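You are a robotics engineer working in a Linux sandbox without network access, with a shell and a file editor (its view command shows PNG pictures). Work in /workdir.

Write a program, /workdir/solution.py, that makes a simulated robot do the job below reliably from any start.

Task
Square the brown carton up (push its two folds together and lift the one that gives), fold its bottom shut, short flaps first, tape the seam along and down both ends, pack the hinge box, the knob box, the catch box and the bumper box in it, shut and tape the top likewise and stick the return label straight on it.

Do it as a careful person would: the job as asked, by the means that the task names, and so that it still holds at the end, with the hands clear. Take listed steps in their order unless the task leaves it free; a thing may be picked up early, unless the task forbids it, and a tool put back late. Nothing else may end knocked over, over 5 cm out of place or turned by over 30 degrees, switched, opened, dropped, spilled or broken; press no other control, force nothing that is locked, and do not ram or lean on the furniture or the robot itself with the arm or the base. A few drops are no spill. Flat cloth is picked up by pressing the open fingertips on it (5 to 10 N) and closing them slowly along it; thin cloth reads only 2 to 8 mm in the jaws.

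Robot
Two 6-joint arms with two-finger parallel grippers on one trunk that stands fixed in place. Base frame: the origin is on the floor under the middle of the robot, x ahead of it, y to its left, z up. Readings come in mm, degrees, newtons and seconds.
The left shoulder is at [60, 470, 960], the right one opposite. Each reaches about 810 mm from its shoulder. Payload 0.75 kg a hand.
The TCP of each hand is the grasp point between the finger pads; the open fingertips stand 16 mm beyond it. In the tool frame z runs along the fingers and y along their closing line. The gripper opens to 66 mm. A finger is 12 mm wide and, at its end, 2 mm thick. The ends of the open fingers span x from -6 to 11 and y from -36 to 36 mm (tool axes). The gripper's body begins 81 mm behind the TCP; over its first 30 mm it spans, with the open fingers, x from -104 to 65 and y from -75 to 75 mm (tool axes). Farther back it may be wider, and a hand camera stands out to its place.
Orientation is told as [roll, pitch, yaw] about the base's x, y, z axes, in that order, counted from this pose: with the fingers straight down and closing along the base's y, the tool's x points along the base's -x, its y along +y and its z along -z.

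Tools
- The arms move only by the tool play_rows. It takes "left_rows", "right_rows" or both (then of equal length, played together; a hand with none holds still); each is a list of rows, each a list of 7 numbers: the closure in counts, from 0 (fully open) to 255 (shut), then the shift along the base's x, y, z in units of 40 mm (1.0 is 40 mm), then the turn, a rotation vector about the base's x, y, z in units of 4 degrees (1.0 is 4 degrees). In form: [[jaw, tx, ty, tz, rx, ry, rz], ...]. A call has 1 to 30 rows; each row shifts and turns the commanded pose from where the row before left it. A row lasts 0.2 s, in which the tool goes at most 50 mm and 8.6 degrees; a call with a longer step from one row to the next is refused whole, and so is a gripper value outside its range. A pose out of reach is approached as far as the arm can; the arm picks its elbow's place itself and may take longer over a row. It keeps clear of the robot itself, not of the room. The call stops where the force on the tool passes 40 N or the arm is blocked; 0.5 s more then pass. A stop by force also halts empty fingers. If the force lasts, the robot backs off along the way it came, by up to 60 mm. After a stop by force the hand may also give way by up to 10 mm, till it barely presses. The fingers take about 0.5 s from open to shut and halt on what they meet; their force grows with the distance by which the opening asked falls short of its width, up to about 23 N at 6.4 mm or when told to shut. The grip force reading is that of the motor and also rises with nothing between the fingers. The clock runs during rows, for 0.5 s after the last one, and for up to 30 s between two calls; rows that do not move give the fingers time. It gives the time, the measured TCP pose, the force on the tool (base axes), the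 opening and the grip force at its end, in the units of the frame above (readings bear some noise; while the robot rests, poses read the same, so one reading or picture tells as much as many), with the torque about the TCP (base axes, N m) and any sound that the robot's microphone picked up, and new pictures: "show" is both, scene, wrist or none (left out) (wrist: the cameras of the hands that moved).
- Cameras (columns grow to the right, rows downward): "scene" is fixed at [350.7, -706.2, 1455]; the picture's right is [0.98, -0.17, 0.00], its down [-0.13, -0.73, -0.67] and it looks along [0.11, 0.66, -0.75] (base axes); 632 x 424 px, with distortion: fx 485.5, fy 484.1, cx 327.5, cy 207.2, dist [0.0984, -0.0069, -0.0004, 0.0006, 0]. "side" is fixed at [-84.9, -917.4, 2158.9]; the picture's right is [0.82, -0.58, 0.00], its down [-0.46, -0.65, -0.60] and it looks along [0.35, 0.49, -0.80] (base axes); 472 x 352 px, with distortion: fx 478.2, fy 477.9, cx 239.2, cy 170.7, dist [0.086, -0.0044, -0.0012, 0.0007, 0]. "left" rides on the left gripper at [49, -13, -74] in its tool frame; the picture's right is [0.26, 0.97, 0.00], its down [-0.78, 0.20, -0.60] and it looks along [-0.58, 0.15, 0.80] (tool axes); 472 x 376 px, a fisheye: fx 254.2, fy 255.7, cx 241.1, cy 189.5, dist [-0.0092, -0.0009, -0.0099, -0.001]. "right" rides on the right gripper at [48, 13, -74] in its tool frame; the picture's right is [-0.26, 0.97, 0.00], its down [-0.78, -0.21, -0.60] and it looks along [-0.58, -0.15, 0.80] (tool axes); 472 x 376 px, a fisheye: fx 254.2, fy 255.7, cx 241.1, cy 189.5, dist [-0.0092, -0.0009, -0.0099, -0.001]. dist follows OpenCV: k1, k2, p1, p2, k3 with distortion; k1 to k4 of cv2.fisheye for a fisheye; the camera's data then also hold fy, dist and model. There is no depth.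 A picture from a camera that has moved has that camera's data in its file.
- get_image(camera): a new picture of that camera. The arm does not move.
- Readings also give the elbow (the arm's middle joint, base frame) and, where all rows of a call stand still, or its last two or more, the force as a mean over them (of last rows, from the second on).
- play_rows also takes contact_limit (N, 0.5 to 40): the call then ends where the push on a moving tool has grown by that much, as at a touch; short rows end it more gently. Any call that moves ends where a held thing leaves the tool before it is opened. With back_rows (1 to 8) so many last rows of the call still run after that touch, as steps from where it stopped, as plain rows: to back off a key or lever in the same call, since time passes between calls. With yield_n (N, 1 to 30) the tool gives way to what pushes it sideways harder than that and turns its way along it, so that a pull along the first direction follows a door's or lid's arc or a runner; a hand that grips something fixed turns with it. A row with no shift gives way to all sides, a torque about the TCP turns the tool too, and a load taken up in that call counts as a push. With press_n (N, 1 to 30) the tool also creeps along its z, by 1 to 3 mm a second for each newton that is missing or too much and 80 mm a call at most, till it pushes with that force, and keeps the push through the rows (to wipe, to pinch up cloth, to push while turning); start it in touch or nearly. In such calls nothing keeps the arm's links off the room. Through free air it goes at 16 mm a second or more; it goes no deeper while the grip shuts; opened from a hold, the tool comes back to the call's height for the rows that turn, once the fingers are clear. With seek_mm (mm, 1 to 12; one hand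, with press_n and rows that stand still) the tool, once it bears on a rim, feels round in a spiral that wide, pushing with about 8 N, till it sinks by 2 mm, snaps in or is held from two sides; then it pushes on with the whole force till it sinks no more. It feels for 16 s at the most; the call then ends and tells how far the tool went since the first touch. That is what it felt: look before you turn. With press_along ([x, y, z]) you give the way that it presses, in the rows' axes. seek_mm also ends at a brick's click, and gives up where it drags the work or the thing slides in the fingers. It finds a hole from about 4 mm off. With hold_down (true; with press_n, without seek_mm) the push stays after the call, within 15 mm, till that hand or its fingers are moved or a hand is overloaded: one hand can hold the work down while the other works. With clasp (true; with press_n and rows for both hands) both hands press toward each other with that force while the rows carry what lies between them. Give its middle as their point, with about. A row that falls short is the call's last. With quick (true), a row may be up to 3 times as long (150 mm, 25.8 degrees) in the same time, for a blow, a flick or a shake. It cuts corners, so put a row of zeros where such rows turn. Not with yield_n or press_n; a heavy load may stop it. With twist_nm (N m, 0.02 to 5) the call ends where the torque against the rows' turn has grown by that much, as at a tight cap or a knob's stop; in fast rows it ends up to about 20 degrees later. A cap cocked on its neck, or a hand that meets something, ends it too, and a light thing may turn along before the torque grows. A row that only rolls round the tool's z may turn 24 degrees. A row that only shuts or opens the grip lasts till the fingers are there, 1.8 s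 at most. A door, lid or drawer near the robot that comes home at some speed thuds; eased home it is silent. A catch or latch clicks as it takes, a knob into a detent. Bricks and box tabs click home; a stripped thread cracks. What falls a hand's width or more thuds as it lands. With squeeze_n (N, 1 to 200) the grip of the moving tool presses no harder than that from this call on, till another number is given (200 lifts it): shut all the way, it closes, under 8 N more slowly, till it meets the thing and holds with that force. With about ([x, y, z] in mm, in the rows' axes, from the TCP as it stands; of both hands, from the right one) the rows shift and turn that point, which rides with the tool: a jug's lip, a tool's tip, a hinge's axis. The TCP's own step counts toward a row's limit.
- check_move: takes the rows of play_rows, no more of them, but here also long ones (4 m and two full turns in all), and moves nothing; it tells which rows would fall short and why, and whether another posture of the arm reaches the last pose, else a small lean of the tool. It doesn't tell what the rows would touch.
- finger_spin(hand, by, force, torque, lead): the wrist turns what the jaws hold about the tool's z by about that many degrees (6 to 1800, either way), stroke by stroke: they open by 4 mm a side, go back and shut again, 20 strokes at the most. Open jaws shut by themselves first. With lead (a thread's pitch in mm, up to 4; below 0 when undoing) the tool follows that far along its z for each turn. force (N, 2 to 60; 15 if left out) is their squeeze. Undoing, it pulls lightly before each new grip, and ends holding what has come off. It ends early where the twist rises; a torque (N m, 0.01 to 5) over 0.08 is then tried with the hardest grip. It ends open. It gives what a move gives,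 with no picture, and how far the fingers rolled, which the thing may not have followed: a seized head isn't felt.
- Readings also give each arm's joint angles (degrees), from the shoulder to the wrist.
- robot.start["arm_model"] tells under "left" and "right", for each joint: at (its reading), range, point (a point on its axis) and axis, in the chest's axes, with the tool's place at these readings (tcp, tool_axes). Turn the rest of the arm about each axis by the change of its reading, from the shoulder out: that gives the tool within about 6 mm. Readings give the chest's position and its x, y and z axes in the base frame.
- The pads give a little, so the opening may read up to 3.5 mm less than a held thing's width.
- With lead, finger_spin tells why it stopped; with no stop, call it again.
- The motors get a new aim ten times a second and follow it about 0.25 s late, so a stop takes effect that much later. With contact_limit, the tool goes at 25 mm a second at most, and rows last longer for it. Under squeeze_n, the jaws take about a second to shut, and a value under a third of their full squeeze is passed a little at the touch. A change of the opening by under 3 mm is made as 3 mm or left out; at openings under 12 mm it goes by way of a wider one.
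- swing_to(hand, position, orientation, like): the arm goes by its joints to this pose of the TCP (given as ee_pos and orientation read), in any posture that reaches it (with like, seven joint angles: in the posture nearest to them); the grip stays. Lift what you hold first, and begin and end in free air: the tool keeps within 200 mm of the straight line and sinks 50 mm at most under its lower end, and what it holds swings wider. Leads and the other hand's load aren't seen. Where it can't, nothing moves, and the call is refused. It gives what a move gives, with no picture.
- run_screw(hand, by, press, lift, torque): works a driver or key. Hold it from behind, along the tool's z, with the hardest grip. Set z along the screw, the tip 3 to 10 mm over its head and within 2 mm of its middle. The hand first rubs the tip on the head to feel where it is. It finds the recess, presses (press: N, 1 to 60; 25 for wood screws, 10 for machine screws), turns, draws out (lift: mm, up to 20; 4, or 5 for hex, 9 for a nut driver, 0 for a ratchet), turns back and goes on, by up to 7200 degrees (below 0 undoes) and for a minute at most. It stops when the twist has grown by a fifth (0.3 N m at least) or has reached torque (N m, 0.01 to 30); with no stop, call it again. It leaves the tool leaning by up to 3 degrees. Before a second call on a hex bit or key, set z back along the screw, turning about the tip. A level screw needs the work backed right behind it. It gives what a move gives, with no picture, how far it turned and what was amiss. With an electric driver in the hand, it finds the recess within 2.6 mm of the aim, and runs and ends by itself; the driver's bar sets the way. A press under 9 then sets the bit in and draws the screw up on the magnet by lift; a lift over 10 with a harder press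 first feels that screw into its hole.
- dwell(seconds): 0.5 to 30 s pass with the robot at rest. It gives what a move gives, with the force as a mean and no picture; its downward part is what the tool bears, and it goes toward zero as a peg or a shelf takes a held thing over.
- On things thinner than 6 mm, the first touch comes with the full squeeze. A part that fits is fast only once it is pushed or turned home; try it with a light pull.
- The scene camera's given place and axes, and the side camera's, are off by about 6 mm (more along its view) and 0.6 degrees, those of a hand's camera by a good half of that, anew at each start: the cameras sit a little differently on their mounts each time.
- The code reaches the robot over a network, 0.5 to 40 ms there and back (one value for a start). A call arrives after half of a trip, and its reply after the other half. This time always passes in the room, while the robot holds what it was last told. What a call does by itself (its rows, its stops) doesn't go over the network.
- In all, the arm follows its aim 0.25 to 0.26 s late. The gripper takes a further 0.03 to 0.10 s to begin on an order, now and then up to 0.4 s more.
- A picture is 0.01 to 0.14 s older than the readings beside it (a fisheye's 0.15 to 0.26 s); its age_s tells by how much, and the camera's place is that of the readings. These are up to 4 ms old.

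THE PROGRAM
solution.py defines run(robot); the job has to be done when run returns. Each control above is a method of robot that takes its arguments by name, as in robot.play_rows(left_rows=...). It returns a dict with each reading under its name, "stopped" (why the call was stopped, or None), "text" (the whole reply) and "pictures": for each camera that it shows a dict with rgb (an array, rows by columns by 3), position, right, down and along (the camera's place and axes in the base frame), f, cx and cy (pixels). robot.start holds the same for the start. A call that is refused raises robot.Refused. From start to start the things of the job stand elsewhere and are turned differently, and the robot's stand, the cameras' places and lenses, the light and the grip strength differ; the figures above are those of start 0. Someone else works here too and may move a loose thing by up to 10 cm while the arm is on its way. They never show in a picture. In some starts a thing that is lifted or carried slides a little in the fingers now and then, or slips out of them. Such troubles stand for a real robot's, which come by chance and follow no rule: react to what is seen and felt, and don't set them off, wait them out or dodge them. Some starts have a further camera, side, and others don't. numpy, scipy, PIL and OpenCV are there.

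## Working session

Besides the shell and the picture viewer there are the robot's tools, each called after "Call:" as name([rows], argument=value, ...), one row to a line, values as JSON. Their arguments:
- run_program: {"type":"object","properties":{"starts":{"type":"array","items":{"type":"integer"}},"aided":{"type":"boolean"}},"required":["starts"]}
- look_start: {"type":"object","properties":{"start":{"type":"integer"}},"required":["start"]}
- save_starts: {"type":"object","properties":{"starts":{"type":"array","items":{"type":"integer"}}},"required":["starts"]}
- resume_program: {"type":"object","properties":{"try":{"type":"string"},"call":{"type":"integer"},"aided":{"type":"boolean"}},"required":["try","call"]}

Start 0 reads:
time_s: 0.0
left_ee_pos: [387.7, 153.6, 975.8]
left_orientation: [0.6, 0.7, -0.2]
left_contact_force: [-0.3, 0.7, 0.3]
left_ft_torque: [0.01, 0.0, -0.03]
left_gripper_width: 66.0
left_grasp_force: 0.1
left_joint angles: [44.0, 20.8, 0.0, 77.6, 0.0, 82.5, 43.7]
left_elbow: [177.0, 357.0, 1218.9]
right_ee_pos: [272.4, -94.7, 1054.0]
right_orientation: [-0.8, 0.4, 0.3]
right_contact_force: [0.1, 0.0, 0.2]
right_ft_torque: [-0.02, 0.0, 0.02]
right_gripper_width: 66.0
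right_grasp_force: 0.2
right_joint angles: [60.5, 15.0, 0.0, 71.3, 0.0, 94.6, 60.1]
right_elbow: [126.8, -353.0, 1233.9]
chest position: [-0.0, 0.2, 960.0]
chest axes: [[1.0, 0.0, 0.0], [0.0, 1.0, 0.0], [0.0, 0.0, 1.0]]
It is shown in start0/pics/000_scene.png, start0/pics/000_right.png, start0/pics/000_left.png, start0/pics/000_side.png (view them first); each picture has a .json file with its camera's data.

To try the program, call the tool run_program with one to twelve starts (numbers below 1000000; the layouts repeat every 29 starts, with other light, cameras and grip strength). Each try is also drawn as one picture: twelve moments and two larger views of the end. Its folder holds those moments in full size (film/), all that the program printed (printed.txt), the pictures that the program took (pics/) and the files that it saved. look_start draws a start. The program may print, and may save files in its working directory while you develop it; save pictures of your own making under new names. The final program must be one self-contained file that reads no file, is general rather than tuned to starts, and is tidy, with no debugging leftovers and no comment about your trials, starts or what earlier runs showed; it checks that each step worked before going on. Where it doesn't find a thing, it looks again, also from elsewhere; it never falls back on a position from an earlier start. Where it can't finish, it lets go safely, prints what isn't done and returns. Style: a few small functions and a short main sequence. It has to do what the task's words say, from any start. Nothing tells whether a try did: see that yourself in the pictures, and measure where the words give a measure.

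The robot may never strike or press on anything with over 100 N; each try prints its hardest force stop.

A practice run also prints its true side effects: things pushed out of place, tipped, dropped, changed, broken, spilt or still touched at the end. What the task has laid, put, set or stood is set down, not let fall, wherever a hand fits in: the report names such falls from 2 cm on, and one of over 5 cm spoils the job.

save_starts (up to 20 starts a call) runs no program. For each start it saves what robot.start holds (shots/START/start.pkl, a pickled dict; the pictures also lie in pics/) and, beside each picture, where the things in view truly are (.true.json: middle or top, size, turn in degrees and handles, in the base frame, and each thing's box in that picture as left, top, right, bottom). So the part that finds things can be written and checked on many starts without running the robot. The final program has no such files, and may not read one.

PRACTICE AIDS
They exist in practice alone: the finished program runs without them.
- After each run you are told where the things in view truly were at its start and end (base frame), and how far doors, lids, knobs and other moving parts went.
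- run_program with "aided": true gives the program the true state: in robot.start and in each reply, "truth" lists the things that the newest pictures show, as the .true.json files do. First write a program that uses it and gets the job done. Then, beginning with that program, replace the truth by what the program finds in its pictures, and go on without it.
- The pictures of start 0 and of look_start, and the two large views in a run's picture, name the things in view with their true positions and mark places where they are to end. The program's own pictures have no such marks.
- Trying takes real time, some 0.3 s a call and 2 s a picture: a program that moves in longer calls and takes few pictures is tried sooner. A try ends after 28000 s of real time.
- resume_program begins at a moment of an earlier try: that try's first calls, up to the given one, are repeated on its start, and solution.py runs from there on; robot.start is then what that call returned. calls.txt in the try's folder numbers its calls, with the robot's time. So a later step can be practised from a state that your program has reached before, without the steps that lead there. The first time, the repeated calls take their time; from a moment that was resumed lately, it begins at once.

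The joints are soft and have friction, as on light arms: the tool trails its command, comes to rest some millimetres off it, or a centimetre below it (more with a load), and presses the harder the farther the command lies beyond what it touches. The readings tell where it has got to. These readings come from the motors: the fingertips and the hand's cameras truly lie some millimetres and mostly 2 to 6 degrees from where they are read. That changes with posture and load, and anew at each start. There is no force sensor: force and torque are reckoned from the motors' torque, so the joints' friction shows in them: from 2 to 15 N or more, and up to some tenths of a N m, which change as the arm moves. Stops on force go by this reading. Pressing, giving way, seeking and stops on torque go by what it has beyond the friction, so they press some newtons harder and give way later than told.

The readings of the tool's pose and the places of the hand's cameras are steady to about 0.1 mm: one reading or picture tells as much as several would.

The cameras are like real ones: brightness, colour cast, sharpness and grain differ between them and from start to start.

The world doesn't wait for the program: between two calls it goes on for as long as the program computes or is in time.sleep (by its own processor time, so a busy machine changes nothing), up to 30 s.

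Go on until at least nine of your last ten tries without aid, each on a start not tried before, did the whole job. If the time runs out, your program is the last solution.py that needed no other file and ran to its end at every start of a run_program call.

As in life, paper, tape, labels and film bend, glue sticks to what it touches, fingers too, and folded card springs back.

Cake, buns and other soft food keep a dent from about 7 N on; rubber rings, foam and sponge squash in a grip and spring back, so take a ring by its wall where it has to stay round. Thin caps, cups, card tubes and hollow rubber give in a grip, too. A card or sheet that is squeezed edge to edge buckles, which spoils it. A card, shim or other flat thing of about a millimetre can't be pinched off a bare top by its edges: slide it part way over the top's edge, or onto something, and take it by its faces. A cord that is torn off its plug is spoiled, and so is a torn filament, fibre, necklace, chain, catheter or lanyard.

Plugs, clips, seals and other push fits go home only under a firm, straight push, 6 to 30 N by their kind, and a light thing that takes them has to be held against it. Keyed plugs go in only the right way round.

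```bash
cd /workdir; ls -laR . | head -50; for f in start0/pics/*.json; do echo $f; cat $f; echo; done; nproc; free -g; python3 -V
```

```text
.:
total 16
drwxr-xr-x  4 agent agent 4096 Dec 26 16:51 .
drwxr-xr-x 22 root  root  4096 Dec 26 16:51 ..
drwxr-xr-x  2 agent agent 4096 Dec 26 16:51 pics
drwxr-xr-x  3 agent agent 4096 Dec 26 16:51 start0

./pics:
total 8
drwxr-xr-x 2 agent agent 4096 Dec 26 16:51 .
drwxr-xr-x 4 agent agent 4096 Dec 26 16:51 ..

./start0:
total 12
drwxr-xr-x 3 agent agent 4096 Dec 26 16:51 .
drwxr-xr-x 4 agent agent 4096 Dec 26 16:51 ..
drwxr-xr-x 2 agent agent 4096 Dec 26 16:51 pics

./start0/pics:
total 1264
drwxr-xr-x 2 agent agent   4096 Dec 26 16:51 .
drwxr-xr-x 3 agent agent   4096 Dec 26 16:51 ..
-rw-r--r-- 1 agent agent    274 Jan  1  1970 000_left.json
-rw-r--r-- 1 agent agent 287184 Jan  1  1970 000_left.png
-rw-r--r-- 1 agent agent    275 Jan  1  1970 000_right.json
-rw-r--r-- 1 agent agent 271197 Jan  1  1970 000_right.png
-rw-r--r-- 1 agent agent    274 Jan  1  1970 000_scene.json
-rw-r--r-- 1 agent agent 443849 Jan  1  1970 000_scene.png
-rw-r--r-- 1 agent agent    274 Jan  1  1970 000_side.json
-rw-r--r-- 1 agent agent 255937 Jan  1  1970 000_side.png
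start0/pics/000_left.json
{"position": [339.3, 141.7, 1049.6], "right": [-0.2537, 0.9672, 0.0142], "down": [0.7828, 0.1967, 0.5903], "along": [0.5682, 0.1608, -0.8071], "f": 254.2, "cx": 241.1, "cy": 189.5, "fy": 255.7, "dist": [-0.0092, -0.0009, -0.0099, -0.001], "model": "fisheye", "age_s": 0.243}
start0/pics/000_right.json
{"position": [224.9, -80.8, 1127.8], "right": [0.2495, 0.9682, -0.0155], "down": [0.7813, -0.1919, 0.5938], "along": [0.572, -0.1603, -0.8044], "f": 254.2, "cx": 241.1, "cy": 189.5, "fy": 255.7, "dist": [-0.0092, -0.0009, -0.0099, -0.001], "model": "fisheye", "age_s": 0.257}
start0/pics/000_scene.json
{"position": [350.7, -706.2, 1455.0], "right": [0.985, -0.1725, 0.0], "down": [-0.1287, -0.7349, -0.6658], "along": [0.1148, 0.6559, -0.7461], "f": 485.5, "cx": 327.5, "cy": 207.2, "fy": 484.1, "dist": [0.0984, -0.0069, -0.0004, 0.0006, 0], "model": "radial", "age_s": 0.07}
start0/pics/000_side.json
{"position": [-84.9, -917.4, 2158.9], "right": [0.816, -0.5781, 0.0], "down": [-0.4625, -0.6529, -0.5998], "along": [0.3467, 0.4894, -0.8002], "f": 478.2, "cx": 239.2, "cy": 170.7, "fy": 477.9, "dist": [0.086, -0.0044, -0.0012, 0.0007, 0], "model": "radial", "age_s": 0.078}
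2
               total        used        free      shared  buff/cache   available
Mem:               3           0           3           0           0           3
Swap:              0           0           0
Python 3.13.15
```

View /workdir/start0/pics/000_scene.png

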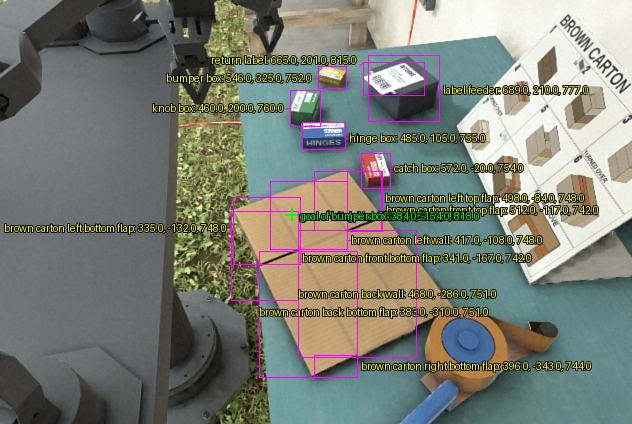

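View /workdir/start0/pics/000_right.png

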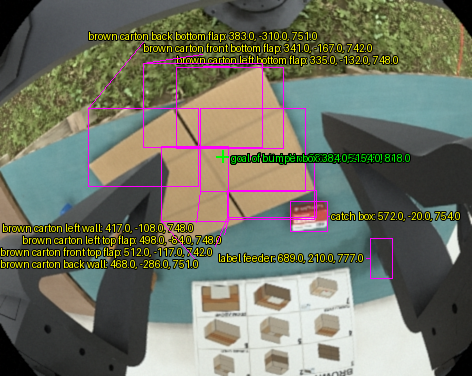

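View /workdir/start0/pics/000_left.png

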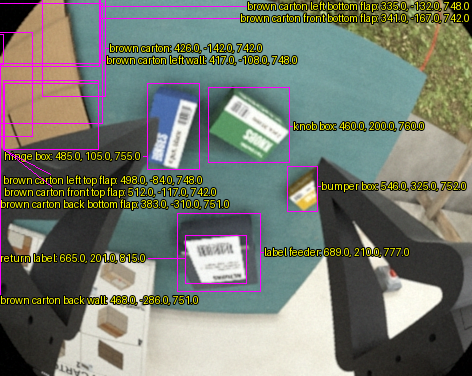

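View /workdir/start0/pics/000_side.png

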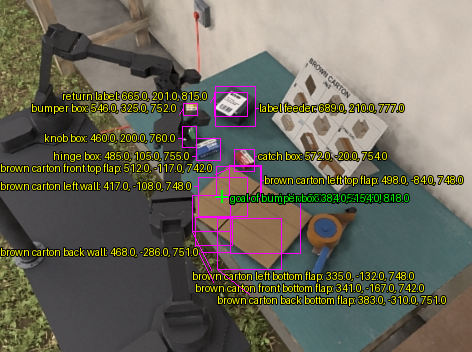

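Call:
save_starts(starts=[0,1,2,3,4,5,6,7,8,9,10,11,12,13,14,15,16,17,18,19])

```text
shots/0: start.pkl, pics/000_scene.true.json, pics/000_right.true.json, pics/000_left.true.json, pics/000_side.true.json
shots/1: start.pkl, pics/000_scene.true.json, pics/000_right.true.json, pics/000_left.true.json, pics/000_side.true.json
shots/2: start.pkl, pics/000_scene.true.json, pics/000_right.true.json, pics/000_left.true.json, pics/000_side.true.json
shots/3: start.pkl, pics/000_scene.true.json, pics/000_right.true.json, pics/000_left.true.json, pics/000_side.true.json
shots/4: start.pkl, pics/000_scene.true.json, pics/000_right.true.json, pics/000_left.true.json, pics/000_side.true.json
shots/5: start.pkl, pics/000_scene.true.json, pics/000_right.true.json, pics/000_left.true.json, pics/000_side.true.json
shots/6: start.pkl, pics/000_scene.true.json, pics/000_right.true.json, pics/000_left.true.json, pics/000_side.true.json
shots/7: start.pkl, pics/000_scene.true.json, pics/000_right.true.json, pics/000_left.true.json, pics/000_side.true.json
shots/8: start.pkl, pics/000_scene.true.json, pics/000_right.true.json, pics/000_left.true.json, pics/000_side.true.json
shots/9: start.pkl, pics/000_scene.true.json, pics/000_right.true.json, pics/000_left.true.json, pics/000_side.true.json
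shots/10: start.pkl, pics/000_scene.true.json, pics/000_right.true.json, pics/000_left.true.json, pics/000_side.true.json
shots/11: start.pkl, pics/000_scene.true.json, pics/000_right.true.json, pics/000_left.true.json, pics/000_side.true.json
shots/12: start.pkl, pics/000_scene.true.json, pics/000_right.true.json, pics/000_left.true.json, pics/000_side.true.json
shots/13: start.pkl, pics/000_scene.true.json, pics/000_right.true.json, pics/000_left.true.json, pics/000_side.true.json
shots/14: start.pkl, pics/000_scene.true.json, pics/000_right.true.json, pics/000_left.true.json, pics/000_side.true.json
shots/15: start.pkl, pics/000_scene.true.json, pics/000_right.true.json, pics/000_left.true.json, pics/000_side.true.json
shots/16: start.pkl, pics/000_scene.true.json, pics/000_right.true.json, pics/000_left.true.json, pics/000_side.true.json
shots/17: start.pkl, pics/000_scene.true.json, pics/000_right.true.json, pics/000_left.true.json, pics/000_side.true.json
shots/18: start.pkl, pics/000_scene.true.json, pics/000_right.true.json, pics/000_left.true.json, pics/000_side.true.json
shots/19: start.pkl, pics/000_scene.true.json, pics/000_right.true.json, pics/000_left.true.json, pics/000_side.true.json
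```

Call:
save_starts(starts=[20,21,22,23,24,25,26,27,28])

```text
shots/20: start.pkl, pics/000_scene.true.json, pics/000_right.true.json, pics/000_left.true.json, pics/000_side.true.json
shots/21: start.pkl, pics/000_scene.true.json, pics/000_right.true.json, pics/000_left.true.json, pics/000_side.true.json
shots/22: start.pkl, pics/000_scene.true.json, pics/000_right.true.json, pics/000_left.true.json, pics/000_side.true.json
shots/23: start.pkl, pics/000_scene.true.json, pics/000_right.true.json, pics/000_left.true.json, pics/000_side.true.json
shots/24: start.pkl, pics/000_scene.true.json, pics/000_right.true.json, pics/000_left.true.json, pics/000_side.true.json
shots/25: start.pkl, pics/000_scene.true.json, pics/000_right.true.json, pics/000_left.true.json, pics/000_side.true.json
shots/26: start.pkl, pics/000_scene.true.json, pics/000_right.true.json, pics/000_left.true.json, pics/000_side.true.json
shots/27: start.pkl, pics/000_scene.true.json, pics/000_right.true.json, pics/000_left.true.json, pics/000_side.true.json
shots/28: start.pkl, pics/000_scene.true.json, pics/000_right.true.json, pics/000_left.true.json, pics/000_side.true.json
```

```bash
cd /workdir; ls shots/0 shots/0/pics; cat shots/0/pics/000_scene.true.json; echo; python3 -c "
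import pickle,pprint
d=pickle.load(open('shots/0/start.pkl','rb'))
for k,v in d.items():
    if k=='pictures':
        for c,p in v.items(): print(c,{a:(b.shape if a=='rgb' else b) for a,b in p.items()})
    else: print(k, v)
"; pip list 2>/dev/null
```

```text
shots/0:
pics
start.pkl

shots/0/pics:
000_left.json
000_left.png
000_left.true.json
000_right.json
000_right.png
000_right.true.json
000_scene.json
000_scene.png
000_scene.true.json
000_side.json
000_side.png
000_side.true.json
{"time_s": 0.0, "things": [{"name": "brown carton", "centre": [426.0, -142.0, 742.0], "size": [220.0, 101.0, 4.0], "yaw": -74.0, "tilt": 0, "foot_top_z": [740.0, 743.0]}, {"name": "hinge box", "centre": [485.0, 105.0, 755.0], "size": [92.0, 50.0, 30.0], "yaw": 172.0, "tilt": 0, "foot_top_z": [740.0, 770.0], "box": [302, 122, 345, 149]}, {"name": "brown carton inside", "top": [384.0, -154.0, 818.0], "size": [208.0, 138.0], "yaw": -74.0}, {"name": "knob box", "centre": [460.0, 200.0, 760.0], "size": [78.0, 52.0, 40.0], "yaw": -112.0, "tilt": 0, "foot_top_z": [740.0, 780.0], "box": [290, 90, 320, 126]}, {"name": "catch box", "centre": [572.0, -20.0, 754.0], "size": [70.0, 44.0, 28.0], "yaw": 88.0, "tilt": 0, "foot_top_z": [740.0, 768.0], "box": [361, 153, 390, 188]}, {"name": "bumper box", "centre": [546.0, 325.0, 752.0], "size": [60.0, 40.0, 24.0], "yaw": -33.0, "tilt": 0, "foot_top_z": [740.0, 764.0], "box": [318, 66, 346, 88]}, {"name": "return label", "centre": [665.0, 201.0, 815.0], "size": [76.0, 114.0, 0.0], "yaw": -70.0, "tilt": 0, "foot_top_z": [814.0, 816.0], "box": [363, 62, 424, 95]}, {"name": "brown carton left bottom flap", "centre": [335.0, -132.0, 748.0], "handles": [[313.0, -163.0, 749.0]], "moves": "turns", "axis": [0.28, -0.96, 0.03], "pivot": [372.0, -121.0, 748.0], "now":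 0.0, "shut_open": [90.0, 0.0], "box": [233, 197, 300, 264]}, {"name": "brown carton front bottom flap", "centre": [341.0, -167.0, 742.0], "handles": [[303.0, -141.0, 742.0]], "moves": "turns", "axis": [-0.28, 0.96, 0.0], "pivot": [378.0, -156.0, 742.0], "now": 0.0, "shut_open": [90.0, 0.0], "box": [231, 211, 298, 300]}, {"name": "brown carton left wall", "centre": [417.0, -108.0, 748.0], "moves": "turns", "axis": [-0.96, -0.28, 0.0], "pivot": [438.0, -180.0, 749.0], "now": 2.0, "shut_open": [90.0, 0.0], "box": [270, 181, 347, 249]}, {"name": "brown carton left top flap", "centre": [498.0, -84.0, 748.0], "handles": [[527.0, -76.0, 748.0]], "moves": "turns", "axis": [-0.28, 0.96, -0.03], "pivot": [462.0, -95.0, 748.0], "now": 0.0, "shut_open": [90.0, 0.0], "box": [314, 171, 381, 230]}, {"name": "label feeder", "centre": [689.0, 210.0, 777.0], "size": [120.0, 118.0, 75.0], "yaw": -70.0, "tilt": 0, "foot_top_z": [740.0, 815.0], "box": [368, 55, 439, 121]}, {"name": "brown carton front top flap", "centre": [512.0, -117.0, 742.0], "handles": [[540.0, -109.0, 742.0]], "moves": "turns", "axis": [0.28, -0.96, 0.0], "pivot": [475.0, -128.0, 742.0], "now": 0.0, "shut_open": [90.0, 0.0], "box": [347, 171, 382, 231]}, {"name": "brown carton back bottom flap", "centre": [383.0, -310.0, 751.0], "handles": [[364.0, -353.0, 751.0]], "moves": "turns", "axis": [0.28, -0.96, 0.0], "pivot": [420.0, -300.0, 751.0], "now": 0.0, "shut_open": [90.0, 0.0], "box": [259, 251, 357, 377]}, {"name": "brown carton back wall", "centre": [468.0, -286.0, 751.0], "moves": "turns", "axis": [-0.96, -0.28, 0.0], "pivot": [499.0, -391.0, 749.0], "now": 178.0, "shut_open": [90.0, 0.0], "box": [298, 230, 416, 357]}, {"name": "brown carton right bottom flap", "centre": [396.0, -343.0, 744.0], "handles": [[361.0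, -328.0, 744.0]], "moves": "turns", "axis": [-0.28, 0.96, -0.03], "pivot": [433.0, -332.0, 744.0], "now": -0.0, "shut_open": [90.0, 0.0], "box": [314, 355, 357, 377]}]}
stopped None
text time_s: 0.0
left_ee_pos: [387.7, 153.6, 975.8]
left_orientation: [0.6, 0.7, -0.2]
left_contact_force: [-0.3, 0.7, 0.3]
left_ft_torque: [0.01, 0.0, -0.03]
left_gripper_width: 66.0
left_grasp_force: 0.1
left_joint angles: [44.0, 20.8, 0.0, 77.6, 0.0, 82.5, 43.7]
left_elbow: [177.0, 357.0, 1218.9]
right_ee_pos: [272.4, -94.7, 1054.0]
right_orientation: [-0.8, 0.4, 0.3]
right_contact_force: [0.1, 0.0, 0.2]
right_ft_torque: [-0.02, 0.0, 0.02]
right_gripper_width: 66.0
right_grasp_force: 0.2
right_joint angles: [60.5, 15.0, 0.0, 71.3, 0.0, 94.6, 60.1]
right_elbow: [126.8, -353.0, 1233.9]
chest position: [-0.0, 0.2, 960.0]
chest axes: [[1.0, 0.0, 0.0], [0.0, 1.0, 0.0], [0.0, 0.0, 1.0]]
time_s 0.0
left_ee_pos [387.7, 153.6, 975.8]
left_orientation [0.6, 0.7, -0.2]
left_contact_force [-0.3, 0.7, 0.3]
left_ft_torque [0.01, 0.0, -0.03]
left_gripper_width 66.0
left_grasp_force 0.1
left_joint angles [44.0, 20.8, 0.0, 77.6, 0.0, 82.5, 43.7]
left_elbow [177.0, 357.0, 1218.9]
right_ee_pos [272.4, -94.7, 1054.0]
right_orientation [-0.8, 0.4, 0.3]
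right_contact_force [0.1, 0.0, 0.2]
right_ft_torque [-0.02, 0.0, 0.02]
right_gripper_width 66.0
right_grasp_force 0.2
right_joint angles [60.5, 15.0, 0.0, 71.3, 0.0, 94.6, 60.1]
right_elbow [126.8, -353.0, 1233.9]
chest position [-0.0, 0.2, 960.0]
chest axes [[1.0, 0.0, 0.0], [0.0, 1.0, 0.0], [0.0, 0.0, 1.0]]
scene {'position': array([ 350.7, -706.2, 1455. ]), 'right': array([ 0.985 , -0.1725,  0.    ]), 'down': array([-0.1287, -0.7349, -0.6658]), 'along': array([ 0.1148,  0.6559, -0.7461]), 'f': 485.5, 'cx': 327.5, 'cy': 207.2, 'fy': 484.1, 'dist': array([ 0.0984, -0.0069, -0.0004,  0.0006,  0.    ]), 'model': 'radial', 'age_s': 0.07, 'rgb': (424, 632, 3)}
right {'position': array([ 224.9,  -80.8, 1127.8]), 'right': array([ 0.2495,  0.9682, -0.0155]), 'down': array([ 0.7813, -0.1919,  0.5938]), 'along': array([ 0.572 , -0.1603, -0.8044]), 'f': 254.2, 'cx': 241.1, 'cy': 189.5, 'fy': 255.7, 'dist': array([-0.0092, -0.0009, -0.0099, -0.001 ]), 'model': 'fisheye', 'age_s': 0.257, 'rgb': (376, 472, 3)}
left {'position': array([ 339.3,  141.7, 1049.6]), 'right': array([-0.2537,  0.9672,  0.0142]), 'down': array([0.7828, 0.1967, 0.5903]), 'along': array([ 0.5682,  0.1608, -0.8071]), 'f': 254.2, 'cx': 241.1, 'cy': 189.5, 'fy': 255.7, 'dist': array([-0.0092, -0.0009, -0.0099, -0.001 ]), 'model': 'fisheye', 'age_s': 0.243, 'rgb': (376, 472, 3)}
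side {'position': array([ -84.9, -917.4, 2158.9]), 'right': array([ 0.816 , -0.5781,  0.    ]), 'down': array([-0.4625, -0.6529, -0.5998]), 'along': array([ 0.3467,  0.4894, -0.8002]), 'f': 478.2, 'cx': 239.2, 'cy': 170.7, 'fy': 477.9, 'dist': array([ 0.086 , -0.0044, -0.0012,  0.0007,  0.    ]), 'model': 'radial', 'age_s': 0.078, 'rgb': (352, 472, 3)}
arm_model {'left': {'at': [44.01, 20.8, 0.0, 77.63, 0.02, 82.53, 43.74], 'range': [[-175.0, 175.0], [-104.0, 70.0], [0.0, 0.0], [2.0, 178.0], [-175.0, 175.0], [-105.0, 126.0], [-175.0, 175.0]], 'point': [[60.0, 470.0, -48.0], [60.0, 470.0, 0.0], [60.0, 470.0, 0.0], [176.6, 357.3, 259.3], [318.9, 219.8, 230.0], [390.1, 151.1, 215.3], [388.8, 152.3, 110.6]], 'axis': [[0.0, 0.0, -1.0], [0.6948, 0.7192, 0.0], [0.0, 0.0, 0.0], [0.6948, 0.7192, 0.0], [-0.7114, 0.6873, 0.1466], [0.6948, 0.7192, -0.0004], [0.0123, -0.0114, 0.9999]], 'slides': [False, False, False, False, False, False, False], 'tcp': [387.7, 153.4, 15.6], 'tool_axes': [[-0.9999, 0.0038, 0.0115], [0.004, 0.9999, 0.0113], [-0.0115, 0.0114, -0.9999]]}, 'right': {'at': [60.47, 14.96, 0.0, 71.35, 0.03, 94.64, 60.14], 'range': [[-175.0, 175.0], [-104.0, 70.0], [0.0, 0.0], [2.0, 178.0], [-175.0, 175.0], [-105.0, 126.0], [-175.0, 175.0]], 'point': [[60.0, -470.0, -48.1], [60.0, -470.0, 0.0], [60.0, -470.0, 0.0], [126.5, -352.6, 274.5], [224.9, -178.9, 287.3], [274.1, -92.1, 293.8], [273.2, -93.5, 189.0]], 'axis': [[0.0, 0.0, 1.0], [-0.8701, 0.4928, 0.0], [0.0, 0.0, 0.0], [-0.8701, 0.4928, 0.0], [0.4918, 0.8683, 0.0644], [-0.8701, 0.4928, 0.0004], [-0.0085, -0.0142, -0.9999]], 'slides': [False, False, False, False, False, False, False], 'tcp': [272.4, -94.9, 94.1], 'tool_axes': [[-1.0, -0.0049, 0.0078], [-0.005, 0.9999, -0.0141], [-0.0077, -0.0142, -0.9999]]}}
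```

```bash
cd /workdir; python3 -c "
import numpy,scipy,PIL,cv2; print(numpy.__version__,scipy.__version__,PIL.__version__,cv2.__version__)
try:
  import matplotlib; print('mpl')
except Exception as e: print(e)
"
mkdir -p v; cat > t_view.py <<'E'
import pickle,cv2,numpy as np,sys
d=pickle.load(open('shots/0/start.pkl','rb'))
im=d['pictures']['scene']['rgb'][:,:,::-1]
cv2.imwrite('v/a.png',cv2.resize(im[:, 200:],None,fx=3,fy=3,interpolation=cv2.INTER_CUBIC))
ims=[]
for s in range(12):
    d=pickle.load(open(f'shots/{s}/start.pkl','rb'))
    im=d['pictures']['scene']['rgb'][:,:,::-1].copy()
    cv2.putText(im,str(s),(5,25),0,1,(0,0,255),2)
    print(s,list(d['pictures']),im.shape,d['pictures']['scene']['position'],d['pictures']['scene']['f'])
    ims.append(cv2.resize(im,(632,424)))
cv2.imwrite('v/b.png',np.vstack([np.hstack(ims[i:i+3]) for i in range(0,12,3)]))
E
python3 t_view.py
```

```text
2.3.5 1.16.1 12.3.0 4.12.0
No module named 'matplotlib'
0 ['scene', 'right', 'left', 'side'] (424, 632, 3) [ 350.7 -706.2 1455. ] 485.5
1 ['scene', 'right', 'left', 'side'] (424, 632, 3) [  57.5 -771.5 1378.6] 568.6
2 ['scene', 'right', 'left', 'side'] (424, 632, 3) [-471.   822.7 2294.5] 568.6
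3 ['scene', 'right', 'left', 'side'] (424, 632, 3) [-157.2  606.6 1749.4] 568.6
4 ['scene', 'right', 'left', 'side'] (424, 632, 3) [  87.9 -785.2 1455.7] 512.0
5 ['scene', 'right', 'left', 'side'] (424, 632, 3) [ 845.2  432.5 1536.2] 528.3
6 ['scene', 'right', 'left', 'side'] (424, 632, 3) [ 133.1 -631.3 1396.1] 509.8
7 ['scene', 'right', 'left', 'side'] (424, 632, 3) [ 256.2 -751.2 1526.7] 478.9
8 ['scene', 'right', 'left', 'side'] (424, 632, 3) [ 332.  -763.5 1509.4] 414.4
9 ['scene', 'right', 'left', 'side'] (424, 632, 3) [ 339.3 -883.  1414.3] 436.7
10 ['scene', 'right', 'left', 'side'] (424, 632, 3) [ 209.1  544.4 1498.1] 448.8
11 ['scene', 'right', 'left', 'side'] (424, 632, 3) [ 362.5 -777.9 1558.4] 472.5
```

View /workdir/v/a.png

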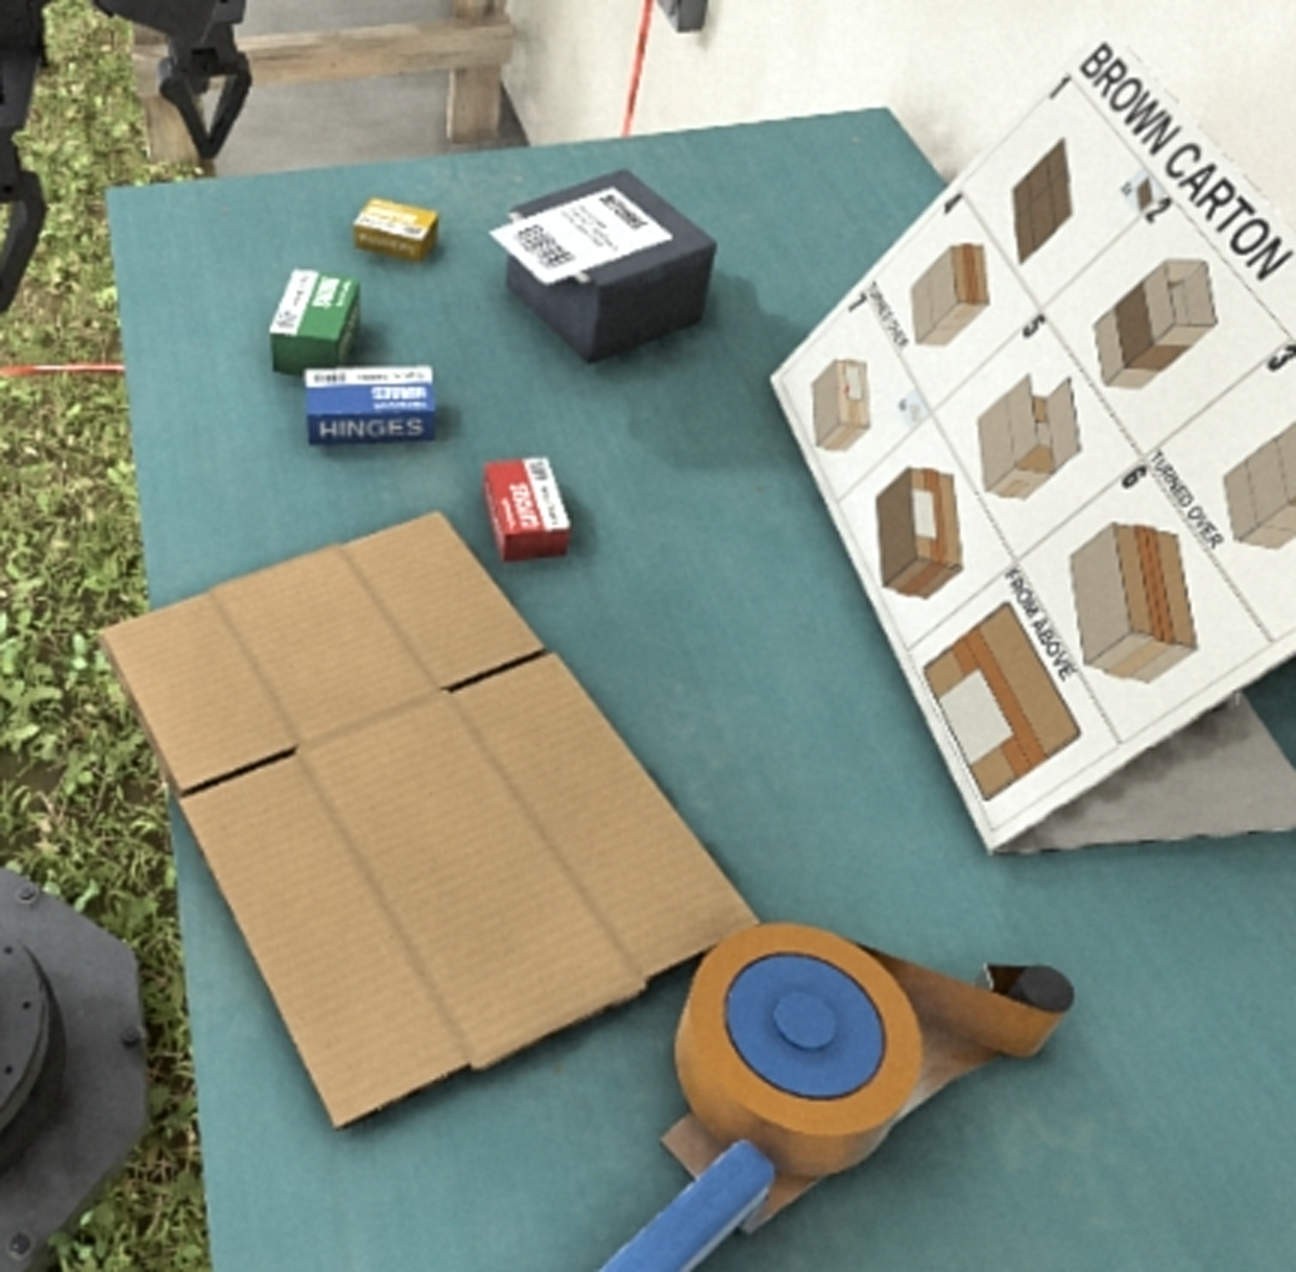

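View /workdir/v/b.png

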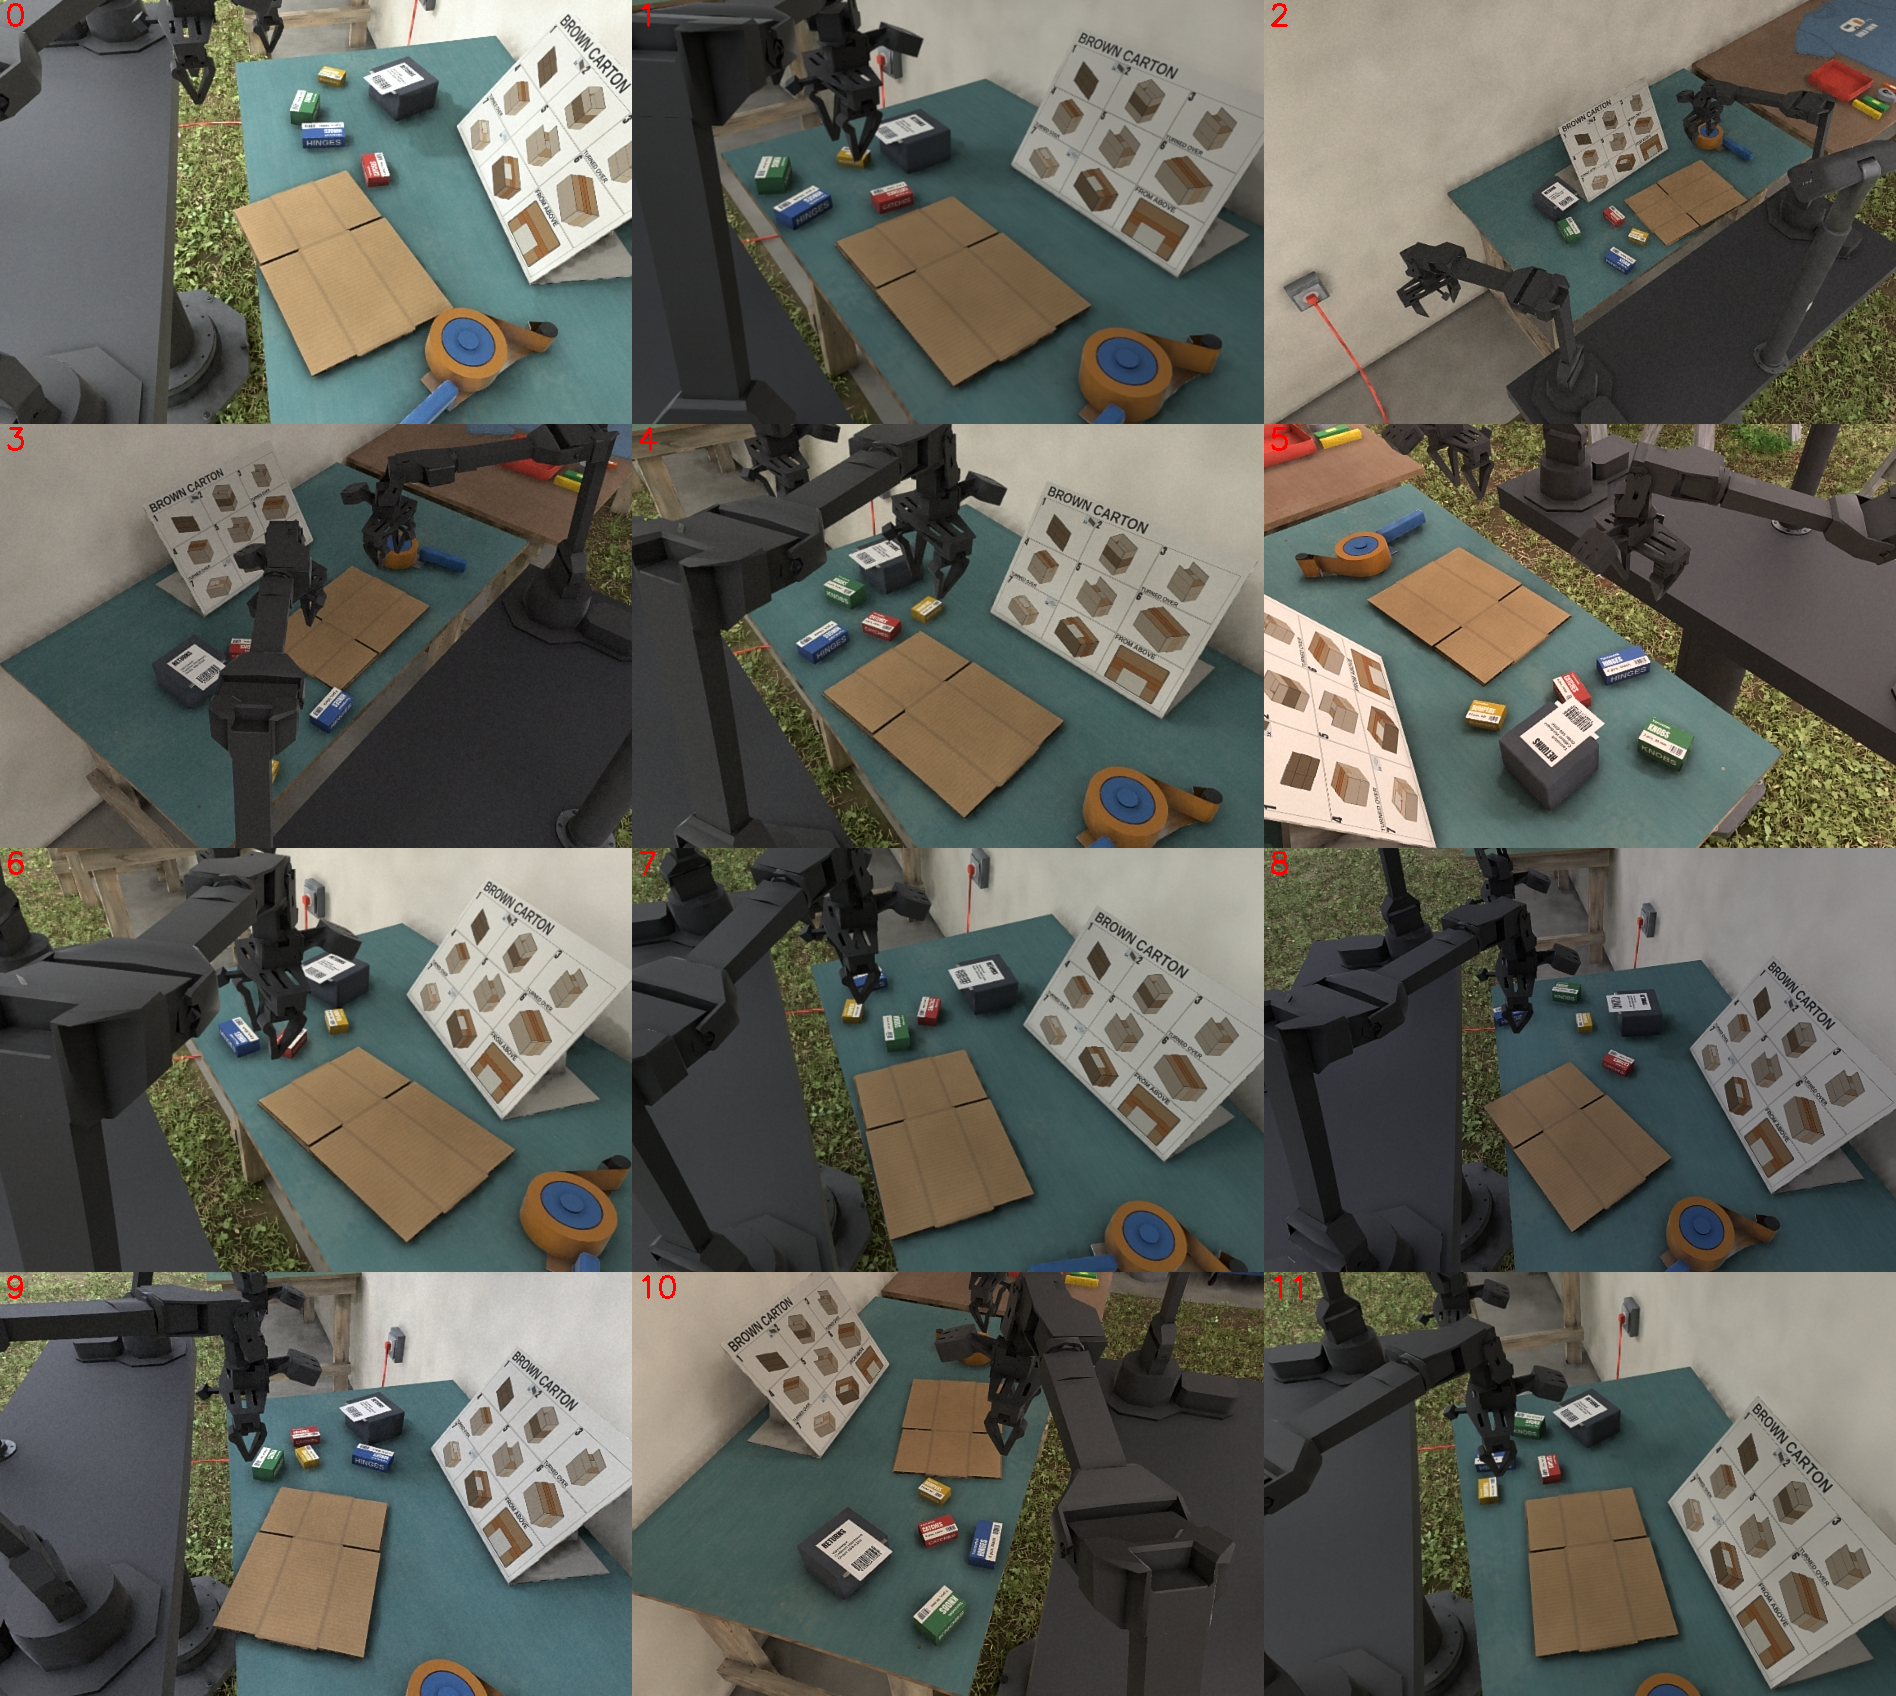

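```bash
cd /workdir; cat > t_truth.py <<'E'
import json,glob,pickle,numpy as np
names={}
for s in range(29):
    th={}
    for f in glob.glob(f'shots/{s}/pics/*.true.json'):
        for t in json.load(open(f))['things']:
            th[t['name']]=t; names[t['name']]=t
    d=pickle.load(open(f'shots/{s}/start.pkl','rb'))
    o=f'{s:2d} '
    for n in ['brown carton','tape gun','hinge box','knob box','catch box','bumper box','label feeder']:
        if n in th: t=th[n]; o+=f"{n[:3]}({t['centre'][0]:.0f},{t['centre'][1]:.0f},{t['centre'][2]:.0f},{t['yaw']:.0f}) "
    print(o, th['brown carton']['size'], 'side' in d['pictures'], d['chest position'], d['arm_model']['left']['point'][1])
for n,t in names.items(): print(t)
E
python3 t_truth.py
```

```text
 0 bro(426,-142,742,-74) hin(485,105,755,172) kno(460,200,760,-112) cat(572,-20,754,88) bum(546,325,752,-33) lab(689,210,777,-70)  [220.0, 101.0, 4.0] True [-0.0, 0.2, 960.0] [60.0, 470.0, 0.0]
 1 bro(450,-135,742,-90) hin(319,89,755,-163) kno(313,219,760,-121) cat(469,25,754,173) bum(478,203,752,130)  [220.0, 101.0, 4.0] True [-0.1, 0.1, 960.2] [60.0, 470.0, 0.0]Traceback (most recent call last):
  File "/workdir/t_truth.py", line 12, in <module>
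    print(o, th['brown carton']['size'], 'side' in d['pictures'], d['chest position'], d['arm_model']['left']['point'][1])
             ~~^^^^^^^^^^^^^^^^
KeyError: 'brown carton'
```

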